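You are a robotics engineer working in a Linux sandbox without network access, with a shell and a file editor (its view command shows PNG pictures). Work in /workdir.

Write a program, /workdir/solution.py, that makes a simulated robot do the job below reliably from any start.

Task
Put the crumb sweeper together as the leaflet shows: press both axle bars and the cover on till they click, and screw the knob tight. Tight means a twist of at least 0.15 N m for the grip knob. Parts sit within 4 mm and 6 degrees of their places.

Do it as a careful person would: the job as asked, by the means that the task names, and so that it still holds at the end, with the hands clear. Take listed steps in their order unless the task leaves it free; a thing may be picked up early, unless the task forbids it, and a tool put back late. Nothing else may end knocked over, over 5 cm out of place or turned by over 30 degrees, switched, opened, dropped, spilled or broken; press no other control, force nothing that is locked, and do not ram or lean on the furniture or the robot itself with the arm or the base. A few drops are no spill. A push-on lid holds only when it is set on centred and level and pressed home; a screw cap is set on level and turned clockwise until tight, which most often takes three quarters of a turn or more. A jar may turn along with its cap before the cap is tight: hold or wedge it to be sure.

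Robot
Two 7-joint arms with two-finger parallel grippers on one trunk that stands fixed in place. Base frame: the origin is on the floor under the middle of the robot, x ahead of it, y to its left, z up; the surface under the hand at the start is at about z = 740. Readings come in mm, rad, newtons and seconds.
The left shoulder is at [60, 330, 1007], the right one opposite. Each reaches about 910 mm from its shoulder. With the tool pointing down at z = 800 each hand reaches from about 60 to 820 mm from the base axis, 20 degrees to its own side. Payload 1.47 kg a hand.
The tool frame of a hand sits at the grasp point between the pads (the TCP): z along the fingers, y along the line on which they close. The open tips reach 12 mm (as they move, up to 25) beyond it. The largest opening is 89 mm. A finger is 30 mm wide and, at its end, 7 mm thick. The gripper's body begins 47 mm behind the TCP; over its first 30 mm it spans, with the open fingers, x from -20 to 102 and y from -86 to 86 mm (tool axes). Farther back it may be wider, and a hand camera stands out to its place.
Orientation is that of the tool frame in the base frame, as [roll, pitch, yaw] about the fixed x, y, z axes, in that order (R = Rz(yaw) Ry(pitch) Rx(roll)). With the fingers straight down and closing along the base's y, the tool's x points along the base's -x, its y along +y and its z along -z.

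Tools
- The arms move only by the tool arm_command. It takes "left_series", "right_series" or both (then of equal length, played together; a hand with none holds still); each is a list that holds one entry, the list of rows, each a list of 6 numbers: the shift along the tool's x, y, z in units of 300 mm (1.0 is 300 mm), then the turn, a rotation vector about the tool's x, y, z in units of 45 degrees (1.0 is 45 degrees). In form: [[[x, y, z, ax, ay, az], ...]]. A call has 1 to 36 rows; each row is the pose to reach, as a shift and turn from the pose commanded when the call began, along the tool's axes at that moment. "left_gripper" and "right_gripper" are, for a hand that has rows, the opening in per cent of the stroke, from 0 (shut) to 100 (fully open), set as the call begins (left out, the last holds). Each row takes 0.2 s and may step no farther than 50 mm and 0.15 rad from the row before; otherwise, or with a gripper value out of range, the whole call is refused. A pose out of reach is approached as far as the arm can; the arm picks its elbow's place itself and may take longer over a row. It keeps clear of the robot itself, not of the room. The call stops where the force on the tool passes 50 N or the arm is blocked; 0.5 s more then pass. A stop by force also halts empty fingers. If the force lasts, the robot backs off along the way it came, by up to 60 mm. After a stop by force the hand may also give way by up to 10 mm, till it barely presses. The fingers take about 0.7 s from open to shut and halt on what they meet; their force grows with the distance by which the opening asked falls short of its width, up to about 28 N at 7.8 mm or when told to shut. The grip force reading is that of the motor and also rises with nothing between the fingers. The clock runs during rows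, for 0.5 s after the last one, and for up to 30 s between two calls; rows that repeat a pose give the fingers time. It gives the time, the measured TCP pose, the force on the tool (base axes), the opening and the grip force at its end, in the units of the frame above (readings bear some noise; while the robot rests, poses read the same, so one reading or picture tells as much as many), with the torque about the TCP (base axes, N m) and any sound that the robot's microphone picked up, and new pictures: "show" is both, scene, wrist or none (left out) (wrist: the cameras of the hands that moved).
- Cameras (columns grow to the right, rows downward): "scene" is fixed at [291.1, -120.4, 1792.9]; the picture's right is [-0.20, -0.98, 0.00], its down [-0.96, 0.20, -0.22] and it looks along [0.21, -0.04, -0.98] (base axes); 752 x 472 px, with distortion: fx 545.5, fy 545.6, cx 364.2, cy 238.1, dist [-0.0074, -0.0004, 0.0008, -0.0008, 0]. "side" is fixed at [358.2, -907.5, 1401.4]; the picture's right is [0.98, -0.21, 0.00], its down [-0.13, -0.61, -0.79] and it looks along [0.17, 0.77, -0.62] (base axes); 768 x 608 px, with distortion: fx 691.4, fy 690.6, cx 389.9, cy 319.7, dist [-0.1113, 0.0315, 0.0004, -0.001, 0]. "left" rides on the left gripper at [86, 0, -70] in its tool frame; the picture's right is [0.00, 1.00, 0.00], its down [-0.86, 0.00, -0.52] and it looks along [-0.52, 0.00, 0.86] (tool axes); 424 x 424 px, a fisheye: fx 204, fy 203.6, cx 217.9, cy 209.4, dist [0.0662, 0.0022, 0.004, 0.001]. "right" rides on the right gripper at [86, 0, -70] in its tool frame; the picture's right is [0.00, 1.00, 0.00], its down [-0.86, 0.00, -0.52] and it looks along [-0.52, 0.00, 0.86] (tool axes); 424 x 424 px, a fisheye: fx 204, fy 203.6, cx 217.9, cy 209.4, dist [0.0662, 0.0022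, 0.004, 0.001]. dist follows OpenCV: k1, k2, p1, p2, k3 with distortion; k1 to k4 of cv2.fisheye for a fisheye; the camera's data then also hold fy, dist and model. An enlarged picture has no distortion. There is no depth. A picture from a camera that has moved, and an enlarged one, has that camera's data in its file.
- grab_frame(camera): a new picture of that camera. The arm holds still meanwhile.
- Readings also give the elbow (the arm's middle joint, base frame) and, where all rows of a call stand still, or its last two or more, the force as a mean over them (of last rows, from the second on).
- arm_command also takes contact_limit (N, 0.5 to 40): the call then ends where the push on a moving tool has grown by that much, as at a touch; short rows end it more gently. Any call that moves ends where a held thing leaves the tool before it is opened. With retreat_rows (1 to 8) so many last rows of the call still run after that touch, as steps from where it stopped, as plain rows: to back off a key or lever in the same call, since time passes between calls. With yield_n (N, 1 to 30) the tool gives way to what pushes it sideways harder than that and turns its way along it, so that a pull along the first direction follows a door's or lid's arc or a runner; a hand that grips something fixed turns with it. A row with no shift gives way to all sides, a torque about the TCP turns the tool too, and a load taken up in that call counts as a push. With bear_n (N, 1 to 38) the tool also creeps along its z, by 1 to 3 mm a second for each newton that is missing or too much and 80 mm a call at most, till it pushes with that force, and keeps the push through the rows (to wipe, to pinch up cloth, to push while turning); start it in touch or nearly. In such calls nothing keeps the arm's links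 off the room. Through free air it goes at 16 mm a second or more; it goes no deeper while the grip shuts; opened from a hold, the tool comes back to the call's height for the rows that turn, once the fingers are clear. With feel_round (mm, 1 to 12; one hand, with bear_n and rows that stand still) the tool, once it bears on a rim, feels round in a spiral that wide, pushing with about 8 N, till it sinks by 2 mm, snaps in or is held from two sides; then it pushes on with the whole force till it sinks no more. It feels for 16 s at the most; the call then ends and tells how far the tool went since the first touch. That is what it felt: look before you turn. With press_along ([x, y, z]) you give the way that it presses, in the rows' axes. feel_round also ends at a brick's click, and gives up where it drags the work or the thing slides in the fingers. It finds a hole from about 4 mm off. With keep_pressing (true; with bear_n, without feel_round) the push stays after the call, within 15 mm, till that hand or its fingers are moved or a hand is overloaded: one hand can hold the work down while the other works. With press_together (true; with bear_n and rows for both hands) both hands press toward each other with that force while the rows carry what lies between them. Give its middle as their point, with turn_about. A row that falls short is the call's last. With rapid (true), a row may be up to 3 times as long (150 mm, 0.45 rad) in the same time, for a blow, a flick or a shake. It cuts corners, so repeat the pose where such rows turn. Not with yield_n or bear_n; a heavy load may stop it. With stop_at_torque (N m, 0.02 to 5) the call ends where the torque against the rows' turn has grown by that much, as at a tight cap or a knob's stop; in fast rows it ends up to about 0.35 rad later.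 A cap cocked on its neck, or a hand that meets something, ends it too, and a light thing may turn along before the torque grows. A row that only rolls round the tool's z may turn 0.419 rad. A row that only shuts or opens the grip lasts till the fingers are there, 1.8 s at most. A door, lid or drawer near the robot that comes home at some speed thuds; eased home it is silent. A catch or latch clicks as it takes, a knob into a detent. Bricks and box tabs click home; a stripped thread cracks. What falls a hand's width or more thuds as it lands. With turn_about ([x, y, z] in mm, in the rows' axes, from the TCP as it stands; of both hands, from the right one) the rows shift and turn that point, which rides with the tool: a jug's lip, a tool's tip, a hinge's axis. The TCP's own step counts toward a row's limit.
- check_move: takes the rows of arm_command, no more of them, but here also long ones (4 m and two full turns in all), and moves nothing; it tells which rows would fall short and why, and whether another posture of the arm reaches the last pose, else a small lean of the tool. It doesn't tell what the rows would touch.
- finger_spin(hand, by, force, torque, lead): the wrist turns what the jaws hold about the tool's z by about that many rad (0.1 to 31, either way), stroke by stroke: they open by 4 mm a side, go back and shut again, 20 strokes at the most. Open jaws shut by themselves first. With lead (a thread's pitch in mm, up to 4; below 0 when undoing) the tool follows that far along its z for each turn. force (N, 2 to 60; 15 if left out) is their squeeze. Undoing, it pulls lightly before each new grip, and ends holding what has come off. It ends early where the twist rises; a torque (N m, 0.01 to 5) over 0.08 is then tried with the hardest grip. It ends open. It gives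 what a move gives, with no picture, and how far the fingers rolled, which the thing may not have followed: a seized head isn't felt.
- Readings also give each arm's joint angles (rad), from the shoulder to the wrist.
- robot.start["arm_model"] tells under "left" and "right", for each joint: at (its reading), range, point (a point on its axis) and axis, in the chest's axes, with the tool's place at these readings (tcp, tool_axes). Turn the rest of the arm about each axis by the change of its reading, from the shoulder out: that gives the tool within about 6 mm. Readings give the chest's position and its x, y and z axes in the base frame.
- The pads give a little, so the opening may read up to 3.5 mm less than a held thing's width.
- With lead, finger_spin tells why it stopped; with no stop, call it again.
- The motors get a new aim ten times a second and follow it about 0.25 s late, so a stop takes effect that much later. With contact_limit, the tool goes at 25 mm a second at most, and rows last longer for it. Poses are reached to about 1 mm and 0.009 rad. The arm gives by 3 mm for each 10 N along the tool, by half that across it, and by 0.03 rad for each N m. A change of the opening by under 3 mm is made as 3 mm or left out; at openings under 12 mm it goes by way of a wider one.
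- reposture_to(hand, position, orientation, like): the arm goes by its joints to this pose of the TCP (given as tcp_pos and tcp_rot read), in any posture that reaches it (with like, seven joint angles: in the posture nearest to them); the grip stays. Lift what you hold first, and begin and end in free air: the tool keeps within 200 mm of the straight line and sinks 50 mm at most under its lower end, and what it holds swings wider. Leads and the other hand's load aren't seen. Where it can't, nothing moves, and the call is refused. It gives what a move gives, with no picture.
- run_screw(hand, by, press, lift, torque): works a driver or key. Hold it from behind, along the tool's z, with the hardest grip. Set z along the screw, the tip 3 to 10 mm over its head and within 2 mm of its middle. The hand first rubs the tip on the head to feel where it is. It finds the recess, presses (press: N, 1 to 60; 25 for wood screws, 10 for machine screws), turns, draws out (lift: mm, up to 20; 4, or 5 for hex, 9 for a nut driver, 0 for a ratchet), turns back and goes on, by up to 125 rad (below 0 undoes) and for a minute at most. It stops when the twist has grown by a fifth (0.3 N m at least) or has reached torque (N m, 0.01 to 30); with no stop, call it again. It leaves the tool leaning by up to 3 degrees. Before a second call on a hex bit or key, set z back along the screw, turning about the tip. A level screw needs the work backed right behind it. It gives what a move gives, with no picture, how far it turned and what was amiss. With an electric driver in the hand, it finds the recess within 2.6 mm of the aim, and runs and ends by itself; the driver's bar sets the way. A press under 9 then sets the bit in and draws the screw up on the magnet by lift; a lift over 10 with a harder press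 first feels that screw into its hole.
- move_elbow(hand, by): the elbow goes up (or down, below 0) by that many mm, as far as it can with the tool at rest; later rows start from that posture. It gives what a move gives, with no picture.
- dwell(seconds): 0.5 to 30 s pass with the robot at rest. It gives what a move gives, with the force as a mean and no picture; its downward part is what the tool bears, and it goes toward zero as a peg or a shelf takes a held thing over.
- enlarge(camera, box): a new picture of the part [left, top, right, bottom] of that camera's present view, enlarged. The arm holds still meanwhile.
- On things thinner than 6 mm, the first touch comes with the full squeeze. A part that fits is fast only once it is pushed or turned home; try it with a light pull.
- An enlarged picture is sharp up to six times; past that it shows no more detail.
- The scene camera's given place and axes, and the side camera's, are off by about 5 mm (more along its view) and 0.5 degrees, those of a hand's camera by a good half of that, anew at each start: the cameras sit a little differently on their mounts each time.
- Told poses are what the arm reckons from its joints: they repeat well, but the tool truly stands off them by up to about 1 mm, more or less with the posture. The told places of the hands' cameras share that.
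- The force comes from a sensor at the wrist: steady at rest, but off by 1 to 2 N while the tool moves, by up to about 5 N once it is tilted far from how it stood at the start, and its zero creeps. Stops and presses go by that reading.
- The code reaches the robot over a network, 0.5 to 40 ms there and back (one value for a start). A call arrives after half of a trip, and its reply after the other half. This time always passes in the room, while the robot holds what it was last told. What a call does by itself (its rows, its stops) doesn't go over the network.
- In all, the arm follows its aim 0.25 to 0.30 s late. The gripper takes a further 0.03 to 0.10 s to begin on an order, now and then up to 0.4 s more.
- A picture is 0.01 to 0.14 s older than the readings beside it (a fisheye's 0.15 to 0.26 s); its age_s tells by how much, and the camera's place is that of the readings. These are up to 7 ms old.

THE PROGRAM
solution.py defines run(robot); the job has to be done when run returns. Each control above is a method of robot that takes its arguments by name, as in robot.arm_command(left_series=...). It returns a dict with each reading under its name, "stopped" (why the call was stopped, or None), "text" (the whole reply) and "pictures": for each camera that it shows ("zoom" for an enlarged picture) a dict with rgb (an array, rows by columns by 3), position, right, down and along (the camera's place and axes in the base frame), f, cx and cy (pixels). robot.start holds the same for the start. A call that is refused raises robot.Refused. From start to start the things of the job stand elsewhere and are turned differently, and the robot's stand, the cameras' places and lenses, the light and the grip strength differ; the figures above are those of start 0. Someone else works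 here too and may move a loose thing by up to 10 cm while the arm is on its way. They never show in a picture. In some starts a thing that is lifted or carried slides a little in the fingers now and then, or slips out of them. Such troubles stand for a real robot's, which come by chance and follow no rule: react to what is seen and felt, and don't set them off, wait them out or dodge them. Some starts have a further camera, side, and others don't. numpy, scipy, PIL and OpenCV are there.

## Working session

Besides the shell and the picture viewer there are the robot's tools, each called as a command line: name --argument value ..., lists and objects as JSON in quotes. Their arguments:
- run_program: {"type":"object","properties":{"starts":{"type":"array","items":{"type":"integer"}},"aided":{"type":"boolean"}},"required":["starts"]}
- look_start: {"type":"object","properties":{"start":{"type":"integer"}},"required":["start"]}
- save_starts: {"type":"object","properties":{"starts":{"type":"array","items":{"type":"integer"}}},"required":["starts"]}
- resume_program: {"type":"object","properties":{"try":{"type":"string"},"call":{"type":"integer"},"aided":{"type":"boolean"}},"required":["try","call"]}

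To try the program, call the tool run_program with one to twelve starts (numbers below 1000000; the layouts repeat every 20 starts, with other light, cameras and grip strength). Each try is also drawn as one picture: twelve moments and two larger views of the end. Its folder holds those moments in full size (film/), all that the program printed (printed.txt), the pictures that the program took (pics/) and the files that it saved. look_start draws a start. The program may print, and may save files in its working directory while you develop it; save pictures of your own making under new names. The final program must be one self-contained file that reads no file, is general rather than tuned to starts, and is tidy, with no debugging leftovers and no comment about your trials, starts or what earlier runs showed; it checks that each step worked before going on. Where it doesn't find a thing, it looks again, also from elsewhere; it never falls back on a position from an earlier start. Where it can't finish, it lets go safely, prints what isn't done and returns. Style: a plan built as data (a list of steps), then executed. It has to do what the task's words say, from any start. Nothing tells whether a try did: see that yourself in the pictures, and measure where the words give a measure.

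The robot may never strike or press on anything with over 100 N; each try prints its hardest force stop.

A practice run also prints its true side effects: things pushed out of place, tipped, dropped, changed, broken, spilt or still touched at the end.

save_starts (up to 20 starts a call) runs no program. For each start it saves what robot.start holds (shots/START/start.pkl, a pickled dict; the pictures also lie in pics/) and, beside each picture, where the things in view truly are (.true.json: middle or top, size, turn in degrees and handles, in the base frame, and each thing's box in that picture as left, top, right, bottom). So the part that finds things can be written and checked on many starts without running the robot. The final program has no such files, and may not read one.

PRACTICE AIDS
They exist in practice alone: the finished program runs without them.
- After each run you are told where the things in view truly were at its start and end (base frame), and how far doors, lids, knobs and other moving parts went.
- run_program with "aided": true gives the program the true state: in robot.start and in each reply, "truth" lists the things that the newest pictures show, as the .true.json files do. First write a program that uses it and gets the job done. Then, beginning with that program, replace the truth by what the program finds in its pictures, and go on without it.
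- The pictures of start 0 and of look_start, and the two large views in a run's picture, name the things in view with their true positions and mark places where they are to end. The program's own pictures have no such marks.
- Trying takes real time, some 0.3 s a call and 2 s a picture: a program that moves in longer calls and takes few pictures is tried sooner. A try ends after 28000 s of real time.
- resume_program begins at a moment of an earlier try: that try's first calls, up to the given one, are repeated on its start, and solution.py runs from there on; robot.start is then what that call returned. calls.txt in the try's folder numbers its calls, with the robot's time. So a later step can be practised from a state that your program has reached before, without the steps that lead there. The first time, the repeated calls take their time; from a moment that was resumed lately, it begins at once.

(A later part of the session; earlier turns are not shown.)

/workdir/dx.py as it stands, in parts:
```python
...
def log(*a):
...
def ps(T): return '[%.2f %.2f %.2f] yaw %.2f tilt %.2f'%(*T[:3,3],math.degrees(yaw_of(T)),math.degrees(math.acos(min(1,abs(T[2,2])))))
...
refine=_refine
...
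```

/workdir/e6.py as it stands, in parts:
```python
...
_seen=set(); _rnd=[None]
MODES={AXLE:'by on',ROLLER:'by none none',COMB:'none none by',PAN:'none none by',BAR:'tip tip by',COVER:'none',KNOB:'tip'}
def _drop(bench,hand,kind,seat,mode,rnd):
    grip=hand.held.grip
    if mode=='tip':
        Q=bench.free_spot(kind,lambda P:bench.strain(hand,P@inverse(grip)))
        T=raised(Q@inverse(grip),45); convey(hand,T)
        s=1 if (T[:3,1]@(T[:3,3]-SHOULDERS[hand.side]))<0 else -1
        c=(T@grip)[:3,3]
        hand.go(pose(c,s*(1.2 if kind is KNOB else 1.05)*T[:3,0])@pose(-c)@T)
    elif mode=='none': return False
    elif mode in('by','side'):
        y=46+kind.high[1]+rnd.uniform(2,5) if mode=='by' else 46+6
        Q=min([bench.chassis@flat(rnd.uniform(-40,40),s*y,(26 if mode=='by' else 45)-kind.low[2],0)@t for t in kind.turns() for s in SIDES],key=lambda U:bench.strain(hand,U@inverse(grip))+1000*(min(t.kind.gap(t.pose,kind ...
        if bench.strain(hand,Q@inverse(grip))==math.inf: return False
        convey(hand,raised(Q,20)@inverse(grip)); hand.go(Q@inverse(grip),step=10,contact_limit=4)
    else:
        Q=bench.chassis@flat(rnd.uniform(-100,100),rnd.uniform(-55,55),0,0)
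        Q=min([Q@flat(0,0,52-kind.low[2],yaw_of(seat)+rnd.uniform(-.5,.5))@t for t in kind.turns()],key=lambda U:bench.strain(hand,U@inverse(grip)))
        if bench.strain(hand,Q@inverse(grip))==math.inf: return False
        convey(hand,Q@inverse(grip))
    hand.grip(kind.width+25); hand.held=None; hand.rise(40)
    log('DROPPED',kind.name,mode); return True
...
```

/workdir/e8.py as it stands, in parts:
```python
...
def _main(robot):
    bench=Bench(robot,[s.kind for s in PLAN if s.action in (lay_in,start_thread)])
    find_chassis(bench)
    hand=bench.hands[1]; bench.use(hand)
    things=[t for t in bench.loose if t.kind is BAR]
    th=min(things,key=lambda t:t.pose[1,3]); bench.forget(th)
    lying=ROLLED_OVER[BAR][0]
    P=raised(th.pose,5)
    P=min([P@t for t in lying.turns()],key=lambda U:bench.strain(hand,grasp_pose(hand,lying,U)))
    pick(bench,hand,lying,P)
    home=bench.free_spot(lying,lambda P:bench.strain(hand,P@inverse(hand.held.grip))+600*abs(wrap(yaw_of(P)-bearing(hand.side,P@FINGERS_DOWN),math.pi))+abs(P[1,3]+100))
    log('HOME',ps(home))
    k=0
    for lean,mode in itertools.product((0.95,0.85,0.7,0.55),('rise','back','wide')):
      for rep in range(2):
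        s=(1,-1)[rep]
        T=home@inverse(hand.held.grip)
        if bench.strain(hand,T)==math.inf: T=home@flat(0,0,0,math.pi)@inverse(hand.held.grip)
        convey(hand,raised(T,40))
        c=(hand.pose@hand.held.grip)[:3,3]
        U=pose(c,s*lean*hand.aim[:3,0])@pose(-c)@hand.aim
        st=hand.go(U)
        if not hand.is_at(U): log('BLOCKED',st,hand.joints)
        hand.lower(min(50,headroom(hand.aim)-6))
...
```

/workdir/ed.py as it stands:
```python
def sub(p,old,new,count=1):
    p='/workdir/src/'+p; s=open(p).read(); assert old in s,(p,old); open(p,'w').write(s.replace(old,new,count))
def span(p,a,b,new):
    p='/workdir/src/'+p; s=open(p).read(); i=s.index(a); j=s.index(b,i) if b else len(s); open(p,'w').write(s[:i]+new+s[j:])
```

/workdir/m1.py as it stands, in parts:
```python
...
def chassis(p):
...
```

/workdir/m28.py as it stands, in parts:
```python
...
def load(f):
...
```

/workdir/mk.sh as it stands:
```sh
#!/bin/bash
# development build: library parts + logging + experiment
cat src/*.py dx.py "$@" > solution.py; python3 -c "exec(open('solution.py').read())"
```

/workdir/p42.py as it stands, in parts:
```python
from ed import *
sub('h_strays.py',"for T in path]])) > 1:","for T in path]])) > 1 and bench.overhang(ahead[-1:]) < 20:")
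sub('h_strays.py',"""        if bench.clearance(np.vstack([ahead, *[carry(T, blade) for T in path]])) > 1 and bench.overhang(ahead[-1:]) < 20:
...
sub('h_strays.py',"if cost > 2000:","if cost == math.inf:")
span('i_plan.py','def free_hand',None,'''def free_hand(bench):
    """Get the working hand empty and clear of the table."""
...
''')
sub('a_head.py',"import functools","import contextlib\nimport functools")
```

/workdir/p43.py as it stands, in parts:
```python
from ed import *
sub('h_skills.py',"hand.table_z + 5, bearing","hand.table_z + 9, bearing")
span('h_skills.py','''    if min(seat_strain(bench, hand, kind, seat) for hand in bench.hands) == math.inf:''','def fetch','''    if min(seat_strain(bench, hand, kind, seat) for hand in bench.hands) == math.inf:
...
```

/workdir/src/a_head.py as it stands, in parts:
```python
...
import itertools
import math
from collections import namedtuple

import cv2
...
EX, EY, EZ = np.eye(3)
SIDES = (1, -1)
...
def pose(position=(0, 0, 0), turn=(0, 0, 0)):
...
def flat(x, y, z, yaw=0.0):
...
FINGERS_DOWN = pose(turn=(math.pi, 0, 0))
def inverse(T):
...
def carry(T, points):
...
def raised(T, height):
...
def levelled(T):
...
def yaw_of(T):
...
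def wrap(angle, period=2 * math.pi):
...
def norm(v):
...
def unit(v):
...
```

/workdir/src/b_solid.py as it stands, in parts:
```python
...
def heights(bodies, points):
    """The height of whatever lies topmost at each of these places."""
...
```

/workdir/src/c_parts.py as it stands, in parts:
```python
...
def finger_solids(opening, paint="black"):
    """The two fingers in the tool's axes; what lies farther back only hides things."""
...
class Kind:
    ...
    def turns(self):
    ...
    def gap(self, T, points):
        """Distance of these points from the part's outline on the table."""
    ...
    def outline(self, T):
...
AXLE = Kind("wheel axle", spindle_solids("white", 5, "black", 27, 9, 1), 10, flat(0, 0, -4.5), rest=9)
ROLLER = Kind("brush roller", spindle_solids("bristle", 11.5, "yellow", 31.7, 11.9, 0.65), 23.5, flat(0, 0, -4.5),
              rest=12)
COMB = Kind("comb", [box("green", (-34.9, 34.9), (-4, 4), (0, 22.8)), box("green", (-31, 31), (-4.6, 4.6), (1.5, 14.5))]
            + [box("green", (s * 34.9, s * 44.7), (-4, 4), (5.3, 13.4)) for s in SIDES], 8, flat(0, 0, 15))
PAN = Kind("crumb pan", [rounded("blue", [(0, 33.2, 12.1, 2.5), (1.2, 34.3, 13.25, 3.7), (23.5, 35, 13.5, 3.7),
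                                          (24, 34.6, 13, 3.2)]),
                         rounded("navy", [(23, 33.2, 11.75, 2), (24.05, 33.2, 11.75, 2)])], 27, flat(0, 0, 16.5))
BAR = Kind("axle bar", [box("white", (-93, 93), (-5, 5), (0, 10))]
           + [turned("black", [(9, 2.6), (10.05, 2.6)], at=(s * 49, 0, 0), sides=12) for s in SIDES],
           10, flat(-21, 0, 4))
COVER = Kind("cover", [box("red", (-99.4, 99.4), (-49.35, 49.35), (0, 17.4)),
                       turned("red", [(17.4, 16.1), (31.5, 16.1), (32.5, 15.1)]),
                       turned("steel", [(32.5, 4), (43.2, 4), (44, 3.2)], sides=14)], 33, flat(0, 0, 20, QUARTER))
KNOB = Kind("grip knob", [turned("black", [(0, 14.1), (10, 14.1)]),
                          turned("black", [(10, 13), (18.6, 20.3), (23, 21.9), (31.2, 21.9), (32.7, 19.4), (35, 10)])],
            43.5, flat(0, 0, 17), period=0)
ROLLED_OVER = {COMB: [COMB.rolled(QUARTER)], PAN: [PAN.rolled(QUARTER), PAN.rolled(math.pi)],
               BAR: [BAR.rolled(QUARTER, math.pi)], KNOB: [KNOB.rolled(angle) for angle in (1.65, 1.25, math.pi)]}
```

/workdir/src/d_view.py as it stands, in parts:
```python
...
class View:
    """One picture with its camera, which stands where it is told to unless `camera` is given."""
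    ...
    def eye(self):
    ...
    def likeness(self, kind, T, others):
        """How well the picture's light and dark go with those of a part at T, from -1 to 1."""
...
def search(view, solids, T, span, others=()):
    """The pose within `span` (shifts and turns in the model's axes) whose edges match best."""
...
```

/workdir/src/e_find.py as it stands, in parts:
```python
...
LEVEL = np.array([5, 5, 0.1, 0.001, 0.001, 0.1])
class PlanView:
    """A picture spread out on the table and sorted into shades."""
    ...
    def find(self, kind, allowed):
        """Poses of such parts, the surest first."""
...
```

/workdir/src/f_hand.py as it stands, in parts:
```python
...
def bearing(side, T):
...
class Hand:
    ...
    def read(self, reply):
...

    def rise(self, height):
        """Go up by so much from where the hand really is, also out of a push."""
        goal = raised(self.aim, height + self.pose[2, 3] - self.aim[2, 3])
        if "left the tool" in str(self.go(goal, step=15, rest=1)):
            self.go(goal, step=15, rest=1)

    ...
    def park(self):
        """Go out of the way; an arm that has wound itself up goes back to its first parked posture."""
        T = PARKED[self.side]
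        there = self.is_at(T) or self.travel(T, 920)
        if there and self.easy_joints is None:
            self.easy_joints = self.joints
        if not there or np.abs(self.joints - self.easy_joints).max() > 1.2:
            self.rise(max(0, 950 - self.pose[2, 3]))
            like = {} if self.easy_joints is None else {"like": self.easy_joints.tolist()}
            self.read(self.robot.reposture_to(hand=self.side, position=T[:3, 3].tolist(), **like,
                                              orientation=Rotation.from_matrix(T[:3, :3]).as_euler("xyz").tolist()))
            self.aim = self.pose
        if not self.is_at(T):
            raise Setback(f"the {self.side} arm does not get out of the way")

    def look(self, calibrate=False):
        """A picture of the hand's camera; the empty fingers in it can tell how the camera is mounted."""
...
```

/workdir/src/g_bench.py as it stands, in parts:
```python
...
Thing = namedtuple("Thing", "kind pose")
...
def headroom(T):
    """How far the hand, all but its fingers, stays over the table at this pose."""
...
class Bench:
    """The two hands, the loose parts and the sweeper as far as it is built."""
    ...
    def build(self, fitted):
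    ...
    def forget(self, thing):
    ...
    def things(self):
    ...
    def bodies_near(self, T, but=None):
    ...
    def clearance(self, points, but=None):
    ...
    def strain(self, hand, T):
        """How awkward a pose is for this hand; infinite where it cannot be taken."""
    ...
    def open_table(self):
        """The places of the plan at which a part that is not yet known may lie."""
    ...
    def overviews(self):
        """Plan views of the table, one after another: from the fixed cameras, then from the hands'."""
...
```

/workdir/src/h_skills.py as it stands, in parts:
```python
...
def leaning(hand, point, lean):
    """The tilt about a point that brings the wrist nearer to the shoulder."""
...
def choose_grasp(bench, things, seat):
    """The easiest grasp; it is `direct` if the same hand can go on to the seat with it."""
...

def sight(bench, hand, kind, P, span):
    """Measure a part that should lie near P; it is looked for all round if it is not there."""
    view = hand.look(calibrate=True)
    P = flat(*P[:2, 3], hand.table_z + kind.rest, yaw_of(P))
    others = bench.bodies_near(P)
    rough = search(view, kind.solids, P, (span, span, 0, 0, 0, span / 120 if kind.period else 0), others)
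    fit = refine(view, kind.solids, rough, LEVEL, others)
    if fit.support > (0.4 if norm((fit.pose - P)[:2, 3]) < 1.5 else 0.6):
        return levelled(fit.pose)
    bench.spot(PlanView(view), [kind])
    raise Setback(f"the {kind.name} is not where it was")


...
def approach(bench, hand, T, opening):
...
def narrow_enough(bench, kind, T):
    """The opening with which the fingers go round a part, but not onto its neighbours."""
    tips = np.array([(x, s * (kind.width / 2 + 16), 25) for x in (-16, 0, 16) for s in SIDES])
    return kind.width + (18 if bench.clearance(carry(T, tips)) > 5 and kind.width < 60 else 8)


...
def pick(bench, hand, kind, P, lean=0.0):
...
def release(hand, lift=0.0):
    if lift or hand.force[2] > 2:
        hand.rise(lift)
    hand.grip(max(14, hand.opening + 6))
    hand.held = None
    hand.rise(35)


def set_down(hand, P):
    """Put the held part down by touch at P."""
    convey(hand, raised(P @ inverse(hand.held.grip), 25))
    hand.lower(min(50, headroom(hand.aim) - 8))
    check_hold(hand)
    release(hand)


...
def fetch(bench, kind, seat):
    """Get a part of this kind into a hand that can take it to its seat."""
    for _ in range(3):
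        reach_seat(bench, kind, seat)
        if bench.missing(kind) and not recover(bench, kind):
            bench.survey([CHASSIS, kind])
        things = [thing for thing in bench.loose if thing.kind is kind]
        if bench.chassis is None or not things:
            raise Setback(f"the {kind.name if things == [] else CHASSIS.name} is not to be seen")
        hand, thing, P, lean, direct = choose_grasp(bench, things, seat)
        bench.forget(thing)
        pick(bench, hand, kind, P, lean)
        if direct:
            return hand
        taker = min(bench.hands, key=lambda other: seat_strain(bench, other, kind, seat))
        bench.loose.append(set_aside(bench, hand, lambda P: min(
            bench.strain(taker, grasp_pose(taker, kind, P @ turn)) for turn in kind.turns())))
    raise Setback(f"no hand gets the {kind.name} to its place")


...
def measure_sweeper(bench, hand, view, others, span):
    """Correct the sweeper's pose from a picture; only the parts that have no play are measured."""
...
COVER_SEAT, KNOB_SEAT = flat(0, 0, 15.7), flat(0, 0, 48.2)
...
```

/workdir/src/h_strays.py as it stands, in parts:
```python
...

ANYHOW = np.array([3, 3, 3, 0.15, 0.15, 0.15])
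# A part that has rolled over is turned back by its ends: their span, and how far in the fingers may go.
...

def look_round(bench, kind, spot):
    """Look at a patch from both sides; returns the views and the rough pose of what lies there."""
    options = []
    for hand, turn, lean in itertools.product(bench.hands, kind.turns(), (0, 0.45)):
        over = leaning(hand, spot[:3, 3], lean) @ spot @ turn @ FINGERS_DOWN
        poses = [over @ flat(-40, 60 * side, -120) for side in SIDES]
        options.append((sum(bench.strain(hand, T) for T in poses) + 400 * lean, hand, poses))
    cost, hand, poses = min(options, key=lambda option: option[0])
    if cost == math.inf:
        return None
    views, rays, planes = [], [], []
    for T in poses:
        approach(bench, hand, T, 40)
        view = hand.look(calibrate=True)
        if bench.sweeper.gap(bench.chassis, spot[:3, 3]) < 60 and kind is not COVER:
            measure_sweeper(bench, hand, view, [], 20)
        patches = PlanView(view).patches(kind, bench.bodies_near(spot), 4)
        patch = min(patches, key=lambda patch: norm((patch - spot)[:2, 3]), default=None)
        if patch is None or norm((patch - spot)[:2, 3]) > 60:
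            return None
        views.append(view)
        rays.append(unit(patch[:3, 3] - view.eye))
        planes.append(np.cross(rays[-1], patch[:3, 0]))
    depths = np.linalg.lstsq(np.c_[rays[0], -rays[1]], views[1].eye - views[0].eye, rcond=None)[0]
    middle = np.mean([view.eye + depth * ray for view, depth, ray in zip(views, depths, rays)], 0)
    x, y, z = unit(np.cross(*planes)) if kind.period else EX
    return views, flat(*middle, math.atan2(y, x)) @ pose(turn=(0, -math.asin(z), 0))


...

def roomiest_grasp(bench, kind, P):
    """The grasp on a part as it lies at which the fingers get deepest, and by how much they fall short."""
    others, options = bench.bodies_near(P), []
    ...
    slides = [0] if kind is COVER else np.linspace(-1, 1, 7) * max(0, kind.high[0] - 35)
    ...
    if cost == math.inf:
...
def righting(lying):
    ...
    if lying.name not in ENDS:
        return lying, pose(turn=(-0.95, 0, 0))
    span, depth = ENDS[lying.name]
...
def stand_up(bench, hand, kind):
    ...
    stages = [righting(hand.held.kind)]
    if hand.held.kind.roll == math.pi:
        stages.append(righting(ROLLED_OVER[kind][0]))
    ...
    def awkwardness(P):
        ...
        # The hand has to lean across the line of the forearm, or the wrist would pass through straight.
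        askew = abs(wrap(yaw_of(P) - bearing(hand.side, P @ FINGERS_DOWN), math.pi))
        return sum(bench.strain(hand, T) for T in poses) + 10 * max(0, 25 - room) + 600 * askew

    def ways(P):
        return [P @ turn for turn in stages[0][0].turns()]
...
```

```bash
cd /workdir; python3 - <<'E'
s=open('e8.py').read()
s=s.replace("+abs(P[1,3]+100))","+30*max(0,75-bench.clearance(lying.outline(P))))")
s=s.replace("    th=min(things","""    cv=[t for t in bench.loose if t.kind is COVER][0]; bench.forget(cv)
    hd,_,Pc,ln,_=choose_grasp(bench,[cv],COVER_SEAT); pick(bench,hd,COVER,Pc,ln)
    set_down(hd,min([bench.chassis@raised(COVER_SEAT,0)@t for t in COVER.turns()],key=lambda U:bench.strain(hd,U@inverse(hd.held.grip))))
    th=min(things""")
s=s.replace("(0.95,0.85,0.7,0.55),('rise','back','wide')","(0.95,0.85,0.7,0.55),('rise','back')").replace("range(2)","range(3)").replace("(1,-1)[rep]","(1,-1)[rep%2]")
open('e8.py','w').write(s)
E
./mk.sh e8.py
```

```text
(no output)
```

run_program --starts '[13]' --aided true

```text
start 13: the program ran to its end; ended at 482 s after 288 calls; force stops 0; side effects: sw bar0 is still touched; picture: runs/025_start13/film.png
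truly, at the start (base frame, mm): sweeper chassis middle [525.0, -20.0, 754.0], turned -84.0 degrees; wheel axle middle [516.0, 130.0, 749.0], turned 91.0 degrees; brush roller middle [648.0, -29.0, 752.0], turned -113.0 degrees; crumb pan middle [523.0, 317.0, 752.0], turned 47.0 degrees; wheel axle middle [460.0, 164.0, 749.0], turned 89.0 degrees; brush roller middle [674.0, 162.0, 752.0], turned -76.0 degrees; crumb pan middle [672.0, 66.0, 752.0], turned 143.0 degrees; brush comb middle [684.0, 265.0, 751.0], turned 171.0 degrees; axle bar middle [441.0, -92.0, 745.0], turned -86.0 degrees; axle bar middle [387.0, 8.0, 745.0], turned -94.0 degrees; sweeper cover middle [626.0, -331.0, 762.0], turned 103.0 degrees; grip knob middle [419.0, -238.0, 757.0], turned 25.0 degrees; leaflet middle [836.0, -189.0, 873.0], turned -91.0 degrees
truly, at the end (base frame, mm): sweeper chassis middle [524.0, -23.0, 754.0], turned -84.0 degrees; wheel axle middle [516.0, 130.0, 749.0], turned 91.0 degrees; brush roller middle [648.0, -29.0, 752.0], turned -113.0 degrees; crumb pan middle [523.0, 317.0, 752.0], turned 47.0 degrees; wheel axle middle [460.0, 164.0, 749.0], turned 89.0 degrees; brush roller middle [674.0, 162.0, 752.0], turned -76.0 degrees; crumb pan middle [672.0, 66.0, 752.0], turned 143.0 degrees; brush comb middle [684.0, 265.0, 751.0], turned 171.0 degrees; axle bar middle [620.0, -299.0, 765.0], turned 180.0 degrees; axle bar middle [387.0, 8.0, 745.0], turned -94.0 degrees; sweeper cover middle [524.0, -23.0, 779.0], turned 95.0 degrees; grip knob middle [419.0, -238.0, 757.0], turned 25.0 degrees; leaflet middle [836.0, -189.0, 873.0], turned -91.0 degrees; toothpick pot middle [430.0, 815.0, 770.0], turned -90.0 degrees; white dish middle [635.0, 745.0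, 748.0], turned -90.0 degrees; soy sauce cruet middle [470.0, 900.0, 783.0], turned -90.0 degrees
```

```bash
cd /workdir; grep "RESULT\|BLOCKED\|HOME\|SETBACK" runs/025_start13/log.txt | cut -c1-170
```

```text
HOME [620.00 -300.00 745.00] yaw 0.00 tilt 0.00
RESULT 0.95 rise 1 z 25 tilt 0 moved 5 [-0.22  0.43  0.31  1.81 -0.16  0.92  0.16]
RESULT 0.95 rise -1 z 25 tilt 0 moved 6 [-0.16  0.43  0.24  1.81 -0.13  0.92  0.14]
RESULT 0.95 rise 1 z 25 tilt 90 moved 13 [-0.23  0.44  0.32  1.81 -0.17  0.92  0.17]
RESULT 0.95 back 1 z 25 tilt 90 moved 4 [-0.27  0.44  0.37  1.81 -0.19  0.92  0.18]
RESULT 0.95 back -1 z 25 tilt 90 moved 7 [-0.24  0.44  0.33  1.81 -0.17  0.92  0.17]
RESULT 0.95 back 1 z 25 tilt 90 moved 23 [-0.29  0.45  0.38  1.81 -0.2   0.92  0.19]
RESULT 0.85 rise 1 z 14 tilt 90 moved 2 [-0.33  0.46  0.44  1.81 -0.24  0.93  0.21]
RESULT 0.85 rise -1 z 14 tilt 90 moved 5 [-0.27  0.44  0.37  1.81 -0.2   0.92  0.19]
RESULT 0.85 rise 1 z 14 tilt 0 moved 14 [-0.33  0.45  0.43  1.81 -0.23  0.93  0.2 ]
RESULT 0.85 back 1 z 15 tilt 90 moved 12 [-0.36  0.47  0.47  1.8  -0.26  0.94  0.23]
RESULT 0.85 back -1 z 15 tilt 0 moved 16 [-0.33  0.46  0.44  1.81 -0.24  0.93  0.21]
RESULT 0.85 back 1 z 14 tilt 90 moved 13 [-0.37  0.47  0.48  1.8  -0.26  0.94  0.23]
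RESULT 0.7 rise 1 z 8 tilt 90 moved 3 [-0.4   0.47  0.52  1.81 -0.28  0.93  0.24]
RESULT 0.7 rise -1 z 8 tilt 90 moved 5 [-0.36  0.46  0.47  1.81 -0.26  0.93  0.22]
RESULT 0.7 rise 1 z 8 tilt 90 moved 2 [-0.39  0.47  0.5   1.8  -0.27  0.94  0.23]
RESULT 0.7 back 1 z 8 tilt 90 moved 3 [-0.41  0.48  0.54  1.8  -0.29  0.95  0.25]
RESULT 0.7 back -1 z 8 tilt 90 moved 5 [-0.35  0.46  0.46  1.81 -0.25  0.93  0.21]
RESULT 0.7 back 1 z 8 tilt 90 moved 3 [-0.39  0.47  0.5   1.81 -0.27  0.93  0.24]
RESULT 0.55 rise 1 z 7 tilt 90 moved 2 [-0.39  0.47  0.51  1.81 -0.27  0.93  0.24]
RESULT 0.55 rise -1 z 7 tilt 90 moved 5 [-0.34  0.45  0.45  1.82 -0.24  0.92  0.22]
RESULT 0.55 rise 1 z 7 tilt 90 moved 2 [-0.35  0.46  0.46  1.81 -0.24  0.93  0.21]
RESULT 0.55 back 1 z 7 tilt 90 moved 2 [-0.36  0.47  0.47  1.8  -0.25  0.94  0.22]
RESULT 0.55 back -1 z 7 tilt 90 moved 4 [-0.31  0.45  0.41  1.8  -0.22  0.93  0.2 ]
RESULT 0.55 back 1 z 7 tilt 90 moved 2 [-0.33  0.46  0.43  1.81 -0.23  0.93  0.21]
```

```bash
cd /workdir; cp -r src src_v3; cat > p44.py <<'E'
from ed import *
span('f_hand.py','    def rise(self','        if "left the tool"','''    def rise(self, height, way=EZ):
        """Go up by so much from where the hand really is, also out of a push."""
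        goal = pose(height * way) @ raised(self.aim, self.pose[2, 3] - self.aim[2, 3])
''')
sub('f_hand.py',".max() > 1.2:",".max() > 0.8:")
sub('h_skills.py','''    hand.held = None
    hand.rise(35)
''','''    hand.held = None
    hand.rise(35, -hand.aim[:3, 2])
''')
sub('h_skills.py',"headroom(hand.aim) - 8","headroom(hand.aim) - 6")
sub('i_plan.py',"headroom(hand.aim) - 8","headroom(hand.aim) - 6")
sub('h_skills.py',"> 5 and kind.width < 60","> 12 and kind.width < 60")
span('h_skills.py','def sight(','    if fit.support > (0.4','''def fit_on_table(hand, view, kind, P, span, others):
    """Fit a part that lies flat on the table within `span` of P."""
    P = flat(*P[:2, 3], hand.table_z + kind.rest, yaw_of(P))
    rough = search(view, kind.solids, P, (span, span, 0, 0, 0, span / 120 if kind.period else 0), others)
    return refine(view, kind.solids, rough, LEVEL, others)


def sight(bench, hand, kind, P, span):
    """Measure a part that should lie near P; it is looked for all round if it is not there."""
    view = hand.look(calibrate=True)
    fit = fit_on_table(hand, view, kind, P, span, bench.bodies_near(P))
''')
span('h_strays.py','def look_round','def roomiest_grasp','''def measure_neighbours(bench, hand, view, spot):
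    """Correct the poses of what lies round a spot, which the fixed cameras give only roughly."""
    if bench.sweeper.gap(bench.chassis, spot[:3, 3]) < 60:
        measure_sweeper(bench, hand, view, [], 20)
    for number, thing in enumerate(bench.loose):
        if thing.kind.gap(thing.pose, spot[:3, 3]) < 70:
            fit = fit_on_table(hand, view, *thing, 12, bench.bodies_near(thing.pose, but=thing))
            if fit.support > 0.6:
                bench.loose[number] = Thing(thing.kind, levelled(fit.pose))


def look_round(bench, kind, spot):
    """Views of a spot from both sides; none if no hand gets there."""
    options, views = [], []
    for hand, turn, lean in itertools.product(bench.hands, kind.turns(), (0, 0.45)):
        over = leaning(hand, spot[:3, 3], lean) @ spot @ turn @ FINGERS_DOWN
        poses = [over @ flat(-40, 60 * side, -120) for side in SIDES]
        options.append((sum(bench.strain(hand, T) for T in poses) + 400 * lean, hand, poses))
    cost, hand, poses = min(options, key=lambda option: option[0])
    for T in poses if cost < math.inf else []:
        approach(bench, hand, T, 40)
        views.append(hand.look(calibrate=True))
        if kind is not COVER:
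            measure_neighbours(bench, hand, views[-1], spot)
    return views


def triangulate(kind, views, patches):
    """The rough pose in space of something that shows as these patches in two views."""
    rays = [unit(patch[:3, 3] - view.eye) for view, patch in zip(views, patches)]
    depths = np.linalg.lstsq(np.c_[rays[0], -rays[1]], views[1].eye - views[0].eye, rcond=None)[0]
    middle = np.mean([view.eye + depth * ray for view, depth, ray in zip(views, depths, rays)], 0)
    planes = [np.cross(ray, patch[:3, 0]) for ray, patch in zip(rays, patches)]
    x, y, z = unit(np.cross(*planes)) if kind.period else EX
    return flat(*middle, math.atan2(y, x)) @ pose(turn=(0, -math.asin(z), 0))


def room_round(bench, kind, P):
    return bench.clearance(kind.outline(P))


def size_up(bench, kind, views, spot):
    """Which way up the part at a spot lies, and where exactly; None if the views show no such part."""
    others, span = bench.bodies_near(spot), (max(8, 0.6 * kind.high[0]), max(8, 0.4 * kind.high[1]), 0, 0, 0, 0.2)
    ways = [(kind, np.eye(4))] + list(itertools.product(ROLLED_OVER.get(kind, []), kind.turns()))

    def distance(patch):
        return norm((patch - spot)[:2, 3])

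    def fitted(lying, T, sigma):
        T, fits = search(views[0], lying.solids, T, span, others), []
        for view in views * 3:
            fits.append(refine(view, lying.solids, T, sigma, others))
            T = fits[-1].pose
        score = sum(fit.count * (2 * fit.support - 1) + 100 * view.likeness(lying, T, others)
                    for view, fit in zip(views, fits[-2:]))
        return Guess(score, (fits[-1].support + fits[-2].support) / 2, Thing(lying, T))

    def on_table(T):
        return [fitted(lying, flat(*T[:2, 3], bench.active.table_z + lying.rest, yaw_of(T)) @ turn, LEVEL)
                for lying, turn in ways]

    patches = [min(PlanView(view).patches(kind, others, 4), key=distance, default=None) for view in views]
    patches = [patch for patch in patches if patch is not None and distance(patch) < 60]
    guesses = on_table((patches or [spot])[0])
    if len(patches) == 2:
        rough = triangulate(kind, views, patches)
        free = max((fitted(lying, rough @ turn @ pose(-lying.middle), ANYHOW) for lying, turn in ways), key=SCORE)
        propped = room_round(bench, *free.thing) <= 3
        guesses += [free] if propped else on_table(flat(*carry(free.thing.pose, free.thing.kind.middle), yaw_of(rough)))
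    best = max(guesses, key=SCORE)
    return best.thing if best.support > 0.5 else None


def find_stray(bench, kind):
    for plan in bench.overviews():
        spots = list(plan.patches(kind, [(thing.kind.solids, thing.pose) for thing in bench.things()], 10))
        for spot in spots or plan.find(kind, bench.open_table()):
            views = look_round(bench, kind, spot)
            thing = views and size_up(bench, kind, views, spot)
            if thing:
                return thing
    return None


''')
sub('h_strays.py','ANYHOW = ','Guess = namedtuple("Guess", "score support thing")\nSCORE = operator.attrgetter("score")\nANYHOW = ')
sub('a_head.py','import math\n','import math\nimport operator\n')
sub('h_strays.py',"pose(turn=(-0.95, 0, 0))","pose(turn=(-0.85, 0, 0))")
sub('h_strays.py',"if hand.held.kind.roll == math.pi:","if hand.held.kind.roll in (0, math.pi):")
span('h_strays.py','        askew = abs(wrap(yaw_of(P) - bearing','    def ways(P)','''        ahead = bearing(hand.side, P @ FINGERS_DOWN)
        askew = 600 * abs(wrap(yaw_of(P) - ahead, math.pi)) + 200 * abs(ahead)
        return sum(bench.strain(hand, T) for T in poses) + 10 * max(0, 25 - room) + askew

''')
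E
python3 p44.py; cat > m35.py <<'E'
# replay the stray sightings of earlier runs
from dv import *
import re
KINDS={k.name:k for k in (AXLE,ROLLER,COMB,PAN,BAR,COVER,KNOB)}
class FH:
    held=None
def job(a):
    d,ln,kname,n1,n2,line=a
    P=[pickle.load(open(f'{d}/c{n:03d}.pkl','rb')) for n in (n1,n2)]
    b=Bench.__new__(Bench); p=P[1]; kind=KINDS[kname]
    b.loose=[Thing(KINDS[k],T) for k,T in p['loose']]; b.build([Thing(KINDS[k],T) for k,T in p['fitted']]); b.chassis=p['chassis']
    h=FH(); h.table_z=p['table_z']; b.active=h
    views=[View(q,q['tcp']@q['mount'],[(finger_solids(q['open'],'unknown'),q['tcp'])]) for q in P]
    O=P[0]['tcp']@inverse(flat(-40,60,-120)); spot=flat(*O[:2,3],750,yaw_of(O))
    if kind is not COVER:
        for v in views: measure_neighbours(b,h,v,spot)
    t0=time.time(); t=size_up(b,kind,views,spot)
    tr=eval(line.split('truth ')[1]); old=line.split(kname)[1].split('truth')[0]
    if tr is None: return None
    c=t and carry(t.pose,t.kind.middle)
    m=re.search(r"'(\w+)', '\[([-\d. ]+)\]",old); oe=m and norm(np.array(m.group(2).split(),float)-tr[0])
    tilt=t and math.degrees(math.acos(np.clip((t.pose@pose(turn=(t.kind.roll,0,0)))[2,2],-1,1)))
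    e=t and norm(c-tr[0])
    bad=t is None or e>3.5 or (kind not in(AXLE,ROLLER) and abs((tilt if kind is not BAR else 90-abs(90-tilt))-(tr[1] if kind is not BAR else 90-abs(90-tr[1])))>15)
    return bad,f"{d[5:]}:{ln} {kname} new {t and round(e,1)} tilt {t and round(tilt)} | old {oe and round(oe,1)} {m and m.group(1)} | truth {tr} {time.time()-t0:.0f}s"
jobs=[]
for d in sorted(glob.glob('runs/021_*')+glob.glob('runs/023_*')+glob.glob('runs/019_*')):
    pics=[]
    for i,l in enumerate(open(d+'/log.txt')):
        m=re.match(r'#(\d+) pic \w+ look<look_round',l)
        if m: pics.append(int(m.group(1)))
        if l.startswith('STRAY'): jobs.append((d,i+1,next(k for k in KINDS if k in l[:22]),pics[-2],pics[-1],l))
if __name__=='__main__':
    import multiprocessing as mp
    cv2.setNumThreads(1); n=b=0
    with mp.Pool(2) as pool:
        for r in pool.imap(job,jobs):
            if r:
                n+=1; b+=r[0]
                if r[0] or 'old None' in r[1] or float(r[1].split('old ')[1].split()[0])>3.5: print('BAD ' if r[0] else 'ok  ',r[1],flush=True)
    print(n,b)
E
OMP_NUM_THREADS=1 timeout 570 python3 m35.py
```

```text
BAD  019_start1:509 crumb pan new 24.1 tilt 78 | old 23.1 rolled0 | truth ([372.0, -4.0, 779.0], 0) 3s
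BAD  019_start8:606 crumb pan new None tilt None | old 2.1 rolled0 | truth ([521.0, 118.0, 752.0], 180) 2s
BAD  019_start8:619 crumb pan new 1.7 tilt 90 | old 1.7 rolled0 | truth ([521.0, 118.0, 752.0], 180) 3s
ok   021_start3:649 axle bar new 0.5 tilt 0 | old 21.4 rolled0 | truth ([546.0, 19.0, 745.0], 0) 3s
ok   021_start3:666 axle bar new 0.4 tilt 0 | old 18.2 up | truth ([546.0, 19.0, 745.0], 0) 2s
ok   021_start3:963 grip knob new 2.3 tilt 72 | old None None | truth ([397.0, 28.0, 760.0], 71) 15s
ok   021_start3:971 grip knob new 2.8 tilt 72 | old None None | truth ([397.0, 28.0, 760.0], 71) 17s
ok   021_start3:987 grip knob new 2.0 tilt 72 | old None None | truth ([397.0, 28.0, 760.0], 71) 17s
ok   021_start3:997 grip knob new 2.5 tilt 72 | old None None | truth ([397.0, 28.0, 760.0], 71) 16s
ok   021_start3:1006 grip knob new 2.8 tilt 72 | old 4.4 rolled0 | truth ([397.0, 28.0, 760.0], 71) 16s
ok   021_start3:1146 grip knob new 2.4 tilt 72 | old None None | truth ([374.0, 34.0, 760.0], 72) 17s
ok   021_start3:1151 grip knob new 1.9 tilt 72 | old None None | truth ([374.0, 34.0, 760.0], 72) 17s
ok   021_start3:1162 grip knob new 2.0 tilt 72 | old None None | truth ([374.0, 34.0, 760.0], 72) 16s
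ok   021_start3:1169 grip knob new 1.9 tilt 72 | old None None | truth ([374.0, 34.0, 760.0], 72) 17s
ok   021_start3:1176 grip knob new 2.2 tilt 72 | old None None | truth ([374.0, 34.0, 760.0], 72) 17s
ok   021_start3:1185 grip knob new 2.1 tilt 72 | old None None | truth ([374.0, 34.0, 760.0], 72) 17s
ok   021_start3:1205 grip knob new 2.3 tilt 72 | old None None | truth ([374.0, 34.0, 760.0], 72) 19s
ok   021_start3:1210 grip knob new 2.1 tilt 72 | old None None | truth ([374.0, 34.0, 760.0], 72) 20s
ok   021_start3:1221 grip knob new 1.9 tilt 72 | old None None | truth ([374.0, 34.0, 760.0], 72) 19s
ok   021_start3:1228 grip knob new 2.6 tilt 72 | old None None | truth ([374.0, 34.0, 760.0], 72) 20s
BAD  023_start10:444 axle bar new 3.9 tilt 90 | old 3.9 rolled0 | truth ([482.0, 1.0, 745.0], 90) 4s
BAD  023_start10:460 axle bar new 4.0 tilt 90 | old 4.0 rolled0 | truth ([484.0, 81.0, 745.0], 90) 4s
BAD  023_start10:496 axle bar new 3.6 tilt 90 | old 3.6 rolled0 | truth ([482.0, 1.0, 745.0], 90) 4s
BAD  023_start10:533 axle bar new 3.9 tilt 90 | old 3.9 rolled0 | truth ([483.0, 1.0, 745.0], 90) 4s
BAD  023_start11:476 axle bar new 1.4 tilt 86 | old 1.4 rolled0 | truth ([506.0, -151.0, 745.0], 0) 3s
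ok   023_start3:489 axle bar new 0.6 tilt 0 | old 18.1 up | truth ([480.0, -71.0, 745.0], 0) 3s
ok   023_start3:506 axle bar new 0.9 tilt 0 | old 4.6 up | truth ([480.0, -71.0, 745.0], 0) 3s
ok   023_start3:523 axle bar new 0.8 tilt 0 | old 6.7 rolled0 | truth ([480.0, -71.0, 745.0], 0) 3s
183 8
```

```bash
cd /workdir; cat > m36.py <<'E'
import m35, dv, sys
from m35 import *
G=dv.Guess
def g(score,support,thing):
    print('   %.0f %.2f roll %.2f'%(score,support,thing.kind.roll),ps(thing.pose)); return G(score,support,thing)
dv.Guess=g
for j in jobs:
    if f'{j[0][5:]}:{j[1]}' in sys.argv: print(job(j))
E
python3 m36.py 019_start8:606 019_start8:619 019_start1:509; python3 m31.py 019_start8:606 019_start1:509
```

```text
   -92 0.21 roll 0.00 [346.92 -1.76 740.16] yaw 56.35 tilt 0.00
   -155 0.16 roll 1.57 [354.56 -10.41 753.66] yaw 53.80 tilt 0.00
   -231 0.15 roll 1.57 [345.58 -3.74 753.66] yaw -123.90 tilt 0.00
   -186 0.15 roll 3.14 [345.58 -4.19 752.18] yaw 56.57 tilt 0.00
   -166 0.17 roll 3.14 [342.87 -7.22 752.18] yaw -119.09 tilt 0.00
   -82 0.45 roll 0.00 [360.00 -28.80 751.36] yaw 171.06 tilt 83.96
   -81 0.63 roll 1.57 [356.32 -12.85 756.69] yaw 169.35 tilt 83.81
   -111 0.55 roll 1.57 [355.99 -14.11 754.63] yaw -11.24 tilt 85.01
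   -44 0.74 roll 3.14 [355.28 -11.47 763.30] yaw 137.59 tilt 78.26
   -119 0.55 roll 3.14 [357.40 -13.09 756.49] yaw -10.36 tilt 84.28
(True, '019_start1:509 crumb pan new 24.1 tilt 78 | old 23.1 rolled0 | truth ([372.0, -4.0, 779.0], 0) 5s')
   -256 0.00 roll 0.00 [510.98 43.85 740.15] yaw 43.77 tilt 0.00
   -329 0.00 roll 1.57 [526.11 47.11 753.65] yaw 39.19 tilt 0.00
   -235 0.00 roll 1.57 [530.21 49.70 753.65] yaw -149.98 tilt 0.00
   -209 0.00 roll 3.14 [523.29 45.33 752.18] yaw 34.61 tilt 0.00
   -213 0.00 roll 3.14 [523.29 45.33 752.18] yaw -145.39 tilt 0.00
(True, '019_start8:606 crumb pan new None tilt None | old 2.1 rolled0 | truth ([521.0, 118.0, 752.0], 180) 2s')
   190 1.00 roll 0.00 [520.75 117.72 740.00] yaw -135.43 tilt 0.02
   388 0.90 roll 1.57 [521.14 117.38 753.66] yaw -135.57 tilt 0.01
   429 0.86 roll 1.57 [520.77 117.53 753.61] yaw 44.31 tilt 0.01
   425 1.00 roll 3.14 [520.31 118.18 752.16] yaw -135.37 tilt 0.01
   425 1.00 roll 3.14 [520.32 118.18 752.16] yaw 44.63 tilt 0.01
   176 1.00 roll 0.00 [519.55 119.10 737.34] yaw -135.63 tilt 2.30
   439 0.97 roll 1.57 [521.53 117.08 754.89] yaw -136.03 tilt 2.85
   435 0.84 roll 1.57 [522.32 115.21 759.79] yaw 39.86 tilt 11.69
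   424 0.99 roll 3.14 [520.12 118.41 751.88] yaw -135.41 tilt 1.43
   426 1.00 roll 3.14 [520.13 118.38 751.91] yaw 44.57 tilt 1.41
   190 1.00 roll 0.00 [520.75 117.71 740.00] yaw -135.42 tilt 0.02
   388 0.90 roll 1.57 [521.14 117.38 753.66] yaw -135.61 tilt 0.00
   429 0.86 roll 1.57 [520.77 117.51 753.62] yaw 44.36 tilt 0.01
   423 0.99 roll 3.14 [520.30 118.17 752.16] yaw -135.38 tilt 0.01
   425 1.00 roll 3.14 [520.32 118.19 752.16] yaw 44.61 tilt 0.01
(True, '019_start8:619 crumb pan new 1.7 tilt 90 | old 1.7 rolled0 | truth ([521.0, 118.0, 752.0], 180) 5s')
```

View /workdir/v/a.png

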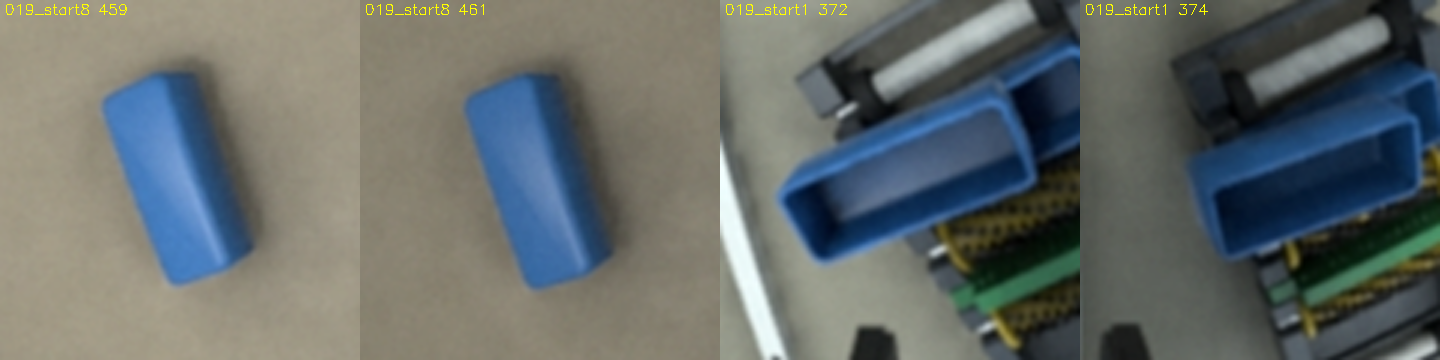

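```bash
cd /workdir; cat > p45.py <<'E'
from ed import *
span('h_strays.py','''    planes = [np.cross(ray, patch''','''    return flat(*middle''','''    along = unit(np.cross(*[np.cross(ray, patch[:3, 0]) for ray, patch in zip(rays, patches)]))
    x, y, z = along if kind.period and abs(along[2]) < 0.6 else patches[0][:3, 0]
''')
E
python3 p45.py; python3 m36.py 019_start1:509
```

```text
   -92 0.21 roll 0.00 [346.92 -1.76 740.16] yaw 56.35 tilt 0.00
   -155 0.16 roll 1.57 [354.56 -10.41 753.66] yaw 53.80 tilt 0.00
   -231 0.15 roll 1.57 [345.58 -3.74 753.66] yaw -123.90 tilt 0.00
   -186 0.15 roll 3.14 [345.58 -4.19 752.18] yaw 56.57 tilt 0.00
   -166 0.17 roll 3.14 [342.87 -7.22 752.18] yaw -119.09 tilt 0.00
   -68 0.22 roll 0.00 [359.83 5.70 760.43] yaw 67.75 tilt 12.23
   -186 0.21 roll 1.57 [357.69 4.16 769.60] yaw 69.11 tilt 10.28
   -200 0.22 roll 1.57 [357.48 2.08 770.66] yaw -110.89 tilt 12.60
   -148 0.22 roll 3.14 [360.36 3.29 768.88] yaw 54.77 tilt 24.52
   -146 0.21 roll 3.14 [362.63 2.48 771.38] yaw -132.57 tilt 31.47
(True, '019_start1:509 crumb pan new None tilt None | old 23.1 rolled0 | truth ([372.0, -4.0, 779.0], 0) 4s')
```

```bash
cd /workdir; cat > p46.py <<'E'
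from ed import *
span('h_strays.py','''    others, span = bench.bodies_near(spot), (max''','''    ways = ''','''    others, span = bench.bodies_near(spot), (max(14, 0.6 * kind.high[0]), max(14, 0.4 * kind.high[1]), 0, 0, 0, 0.3)
''')
span('h_strays.py','    def on_table(T):','def find_stray','''    def level(T, floor=bench.active.table_z, sigma=LEVEL):
        return [fitted(lying, flat(*T[:2, 3], floor + lying.rest, yaw_of(T)) @ turn, sigma) for lying, turn in ways]

    patches = [min(PlanView(view).patches(kind, others, 4), key=distance, default=None) for view in views]
    patches = [patch for patch in patches if patch is not None and distance(patch) < 60]
    guesses = level((patches or [spot])[0])
    if len(patches) == 2:
        rough = triangulate(kind, views, patches)
        free = max((fitted(lying, rough @ turn @ pose(-lying.middle), ANYHOW) for lying, turn in ways), key=SCORE)
        if room_round(bench, *free.thing) > 3:
            guesses += level(flat(*carry(free.thing.pose, free.thing.kind.middle), yaw_of(rough)))
        else:
            guesses += [free] + level(rough, heights(others, kind.outline(rough)).max(), ANYHOW)
    best = max(guesses, key=SCORE)
    return best.thing if best.support > 0.5 else None


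''')
E
python3 p46.py; python3 m36.py 019_start1:509 | tail -7; sed -i "s#glob.glob('runs/019_\*'))#glob.glob('runs/019_*')+glob.glob('runs/018_*'))#; s#if l.startswith('STRAY'):#if l.startswith('STRAY') and not ('knob' in l and i>980 and 'start3' in d and '021' in d):#" m35.py; OMP_NUM_THREADS=1 timeout 560 python3 m35.py
```

```text
   -0 0.52 roll 3.14 [369.87 0.45 781.10] yaw -150.40 tilt 28.15
   -17 0.38 roll 0.00 [346.22 -10.51 768.13] yaw 20.22 tilt 11.68
   -120 0.35 roll 1.57 [343.86 -7.85 784.37] yaw 33.60 tilt 28.75
   -213 0.24 roll 1.57 [337.53 -14.22 780.44] yaw -147.10 tilt 7.55
   3 0.51 roll 3.14 [370.01 0.37 781.46] yaw 28.90 tilt 28.67
   -4 0.47 roll 3.14 [370.15 -0.17 782.12] yaw -153.48 tilt 29.14
(True, '019_start1:509 crumb pan new 5.4 tilt 151 | old 23.1 rolled0 | truth ([372.0, -4.0, 779.0], 0) 6s')
BAD  019_start1:509 crumb pan new 5.4 tilt 151 | old 23.1 rolled0 | truth ([372.0, -4.0, 779.0], 0) 7s
BAD  019_start1:527 crumb pan new 0.5 tilt 89 | old 0.5 rolled0 | truth ([373.0, 2.0, 776.0], 43) 7s
BAD  019_start8:606 crumb pan new None tilt None | old 2.1 rolled0 | truth ([521.0, 118.0, 752.0], 180) 2s
BAD  019_start8:619 crumb pan new 1.7 tilt 90 | old 1.7 rolled0 | truth ([521.0, 118.0, 752.0], 180) 6s
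ok   021_start3:649 axle bar new 0.6 tilt 5 | old 21.4 rolled0 | truth ([546.0, 19.0, 745.0], 0) 4s
ok   021_start3:666 axle bar new 0.4 tilt 6 | old 18.2 up | truth ([546.0, 19.0, 745.0], 0) 4s
ok   021_start3:963 grip knob new 2.3 tilt 72 | old None None | truth ([397.0, 28.0, 760.0], 71) 21s
ok   021_start3:971 grip knob new 2.8 tilt 72 | old None None | truth ([397.0, 28.0, 760.0], 71) 18s
BAD  023_start10:444 axle bar new 3.9 tilt 90 | old 3.9 rolled0 | truth ([482.0, 1.0, 745.0], 90) 3s
BAD  023_start10:460 axle bar new 3.9 tilt 90 | old 4.0 rolled0 | truth ([484.0, 81.0, 745.0], 90) 5s
BAD  023_start10:496 axle bar new 3.6 tilt 90 | old 3.6 rolled0 | truth ([482.0, 1.0, 745.0], 90) 3s
BAD  023_start10:533 axle bar new 3.9 tilt 90 | old 3.9 rolled0 | truth ([483.0, 1.0, 745.0], 90) 4s
BAD  023_start11:476 axle bar new 1.5 tilt 86 | old 1.4 rolled0 | truth ([506.0, -151.0, 745.0], 0) 3s
ok   023_start3:489 axle bar new 0.9 tilt 1 | old 18.1 up | truth ([480.0, -71.0, 745.0], 0) 4s
ok   023_start3:506 axle bar new 1.2 tilt 1 | old 4.6 up | truth ([480.0, -71.0, 745.0], 0) 3s
ok   023_start3:523 axle bar new 0.8 tilt 0 | old 6.7 rolled0 | truth ([480.0, -71.0, 745.0], 0) 5s
169 9
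```

```bash
cd /workdir; cat > p47.py <<'E'
from ed import *
span('h_strays.py','    def level(T, floor','def find_stray','''    def on_table(T):
        return [fitted(lying, flat(*T[:2, 3], bench.active.table_z + lying.rest, yaw_of(T)) @ turn, LEVEL)
                for lying, turn in ways]

    patches = [min(PlanView(view).patches(kind, others, 4), key=distance, default=None) for view in views]
    patches = [patch for patch in patches if patch is not None and distance(patch) < 60]
    guesses = on_table((patches or [spot])[0])
    if len(patches) == 2:
        rough = triangulate(kind, views, patches)
        free = max((fitted(lying, rough @ turn @ pose(-lying.middle), ANYHOW) for lying, turn in ways), key=SCORE)
        if room_round(bench, *free.thing) > 3:
            guesses += on_table(flat(*carry(free.thing.pose, free.thing.kind.middle), yaw_of(rough)))
        else:
            guesses.append(free)
    best = max(guesses, key=SCORE)
    return best.thing if best.support > 0.5 else None


''')
E
python3 p47.py
python3 - <<'E'
s=open('/workdir/e6.py').read()
s=s.replace("s*(1.2 if kind is KNOB else 1.05)","s*(1.35 if kind is KNOB else 1.05)")
s=s.replace("MODES={AXLE:'by on',ROLLER:'by none none',COMB:'none none by',PAN:'none none by',BAR:'tip tip by',COVER:'none',KNOB:'tip'}","MODES={AXLE:'by by none',ROLLER:'none',COMB:'tip none',PAN:'none on on',BAR:'tip none',COVER:'none',KNOB:'tip'}")
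open('/workdir/e6.py','w').write(s)
E
grep MODES= e6.py; ./mk.sh e6.py
```

```text
MODES={AXLE:'by by none',ROLLER:'none',COMB:'tip none',PAN:'none on on',BAR:'tip none',COVER:'none',KNOB:'tip'}
```

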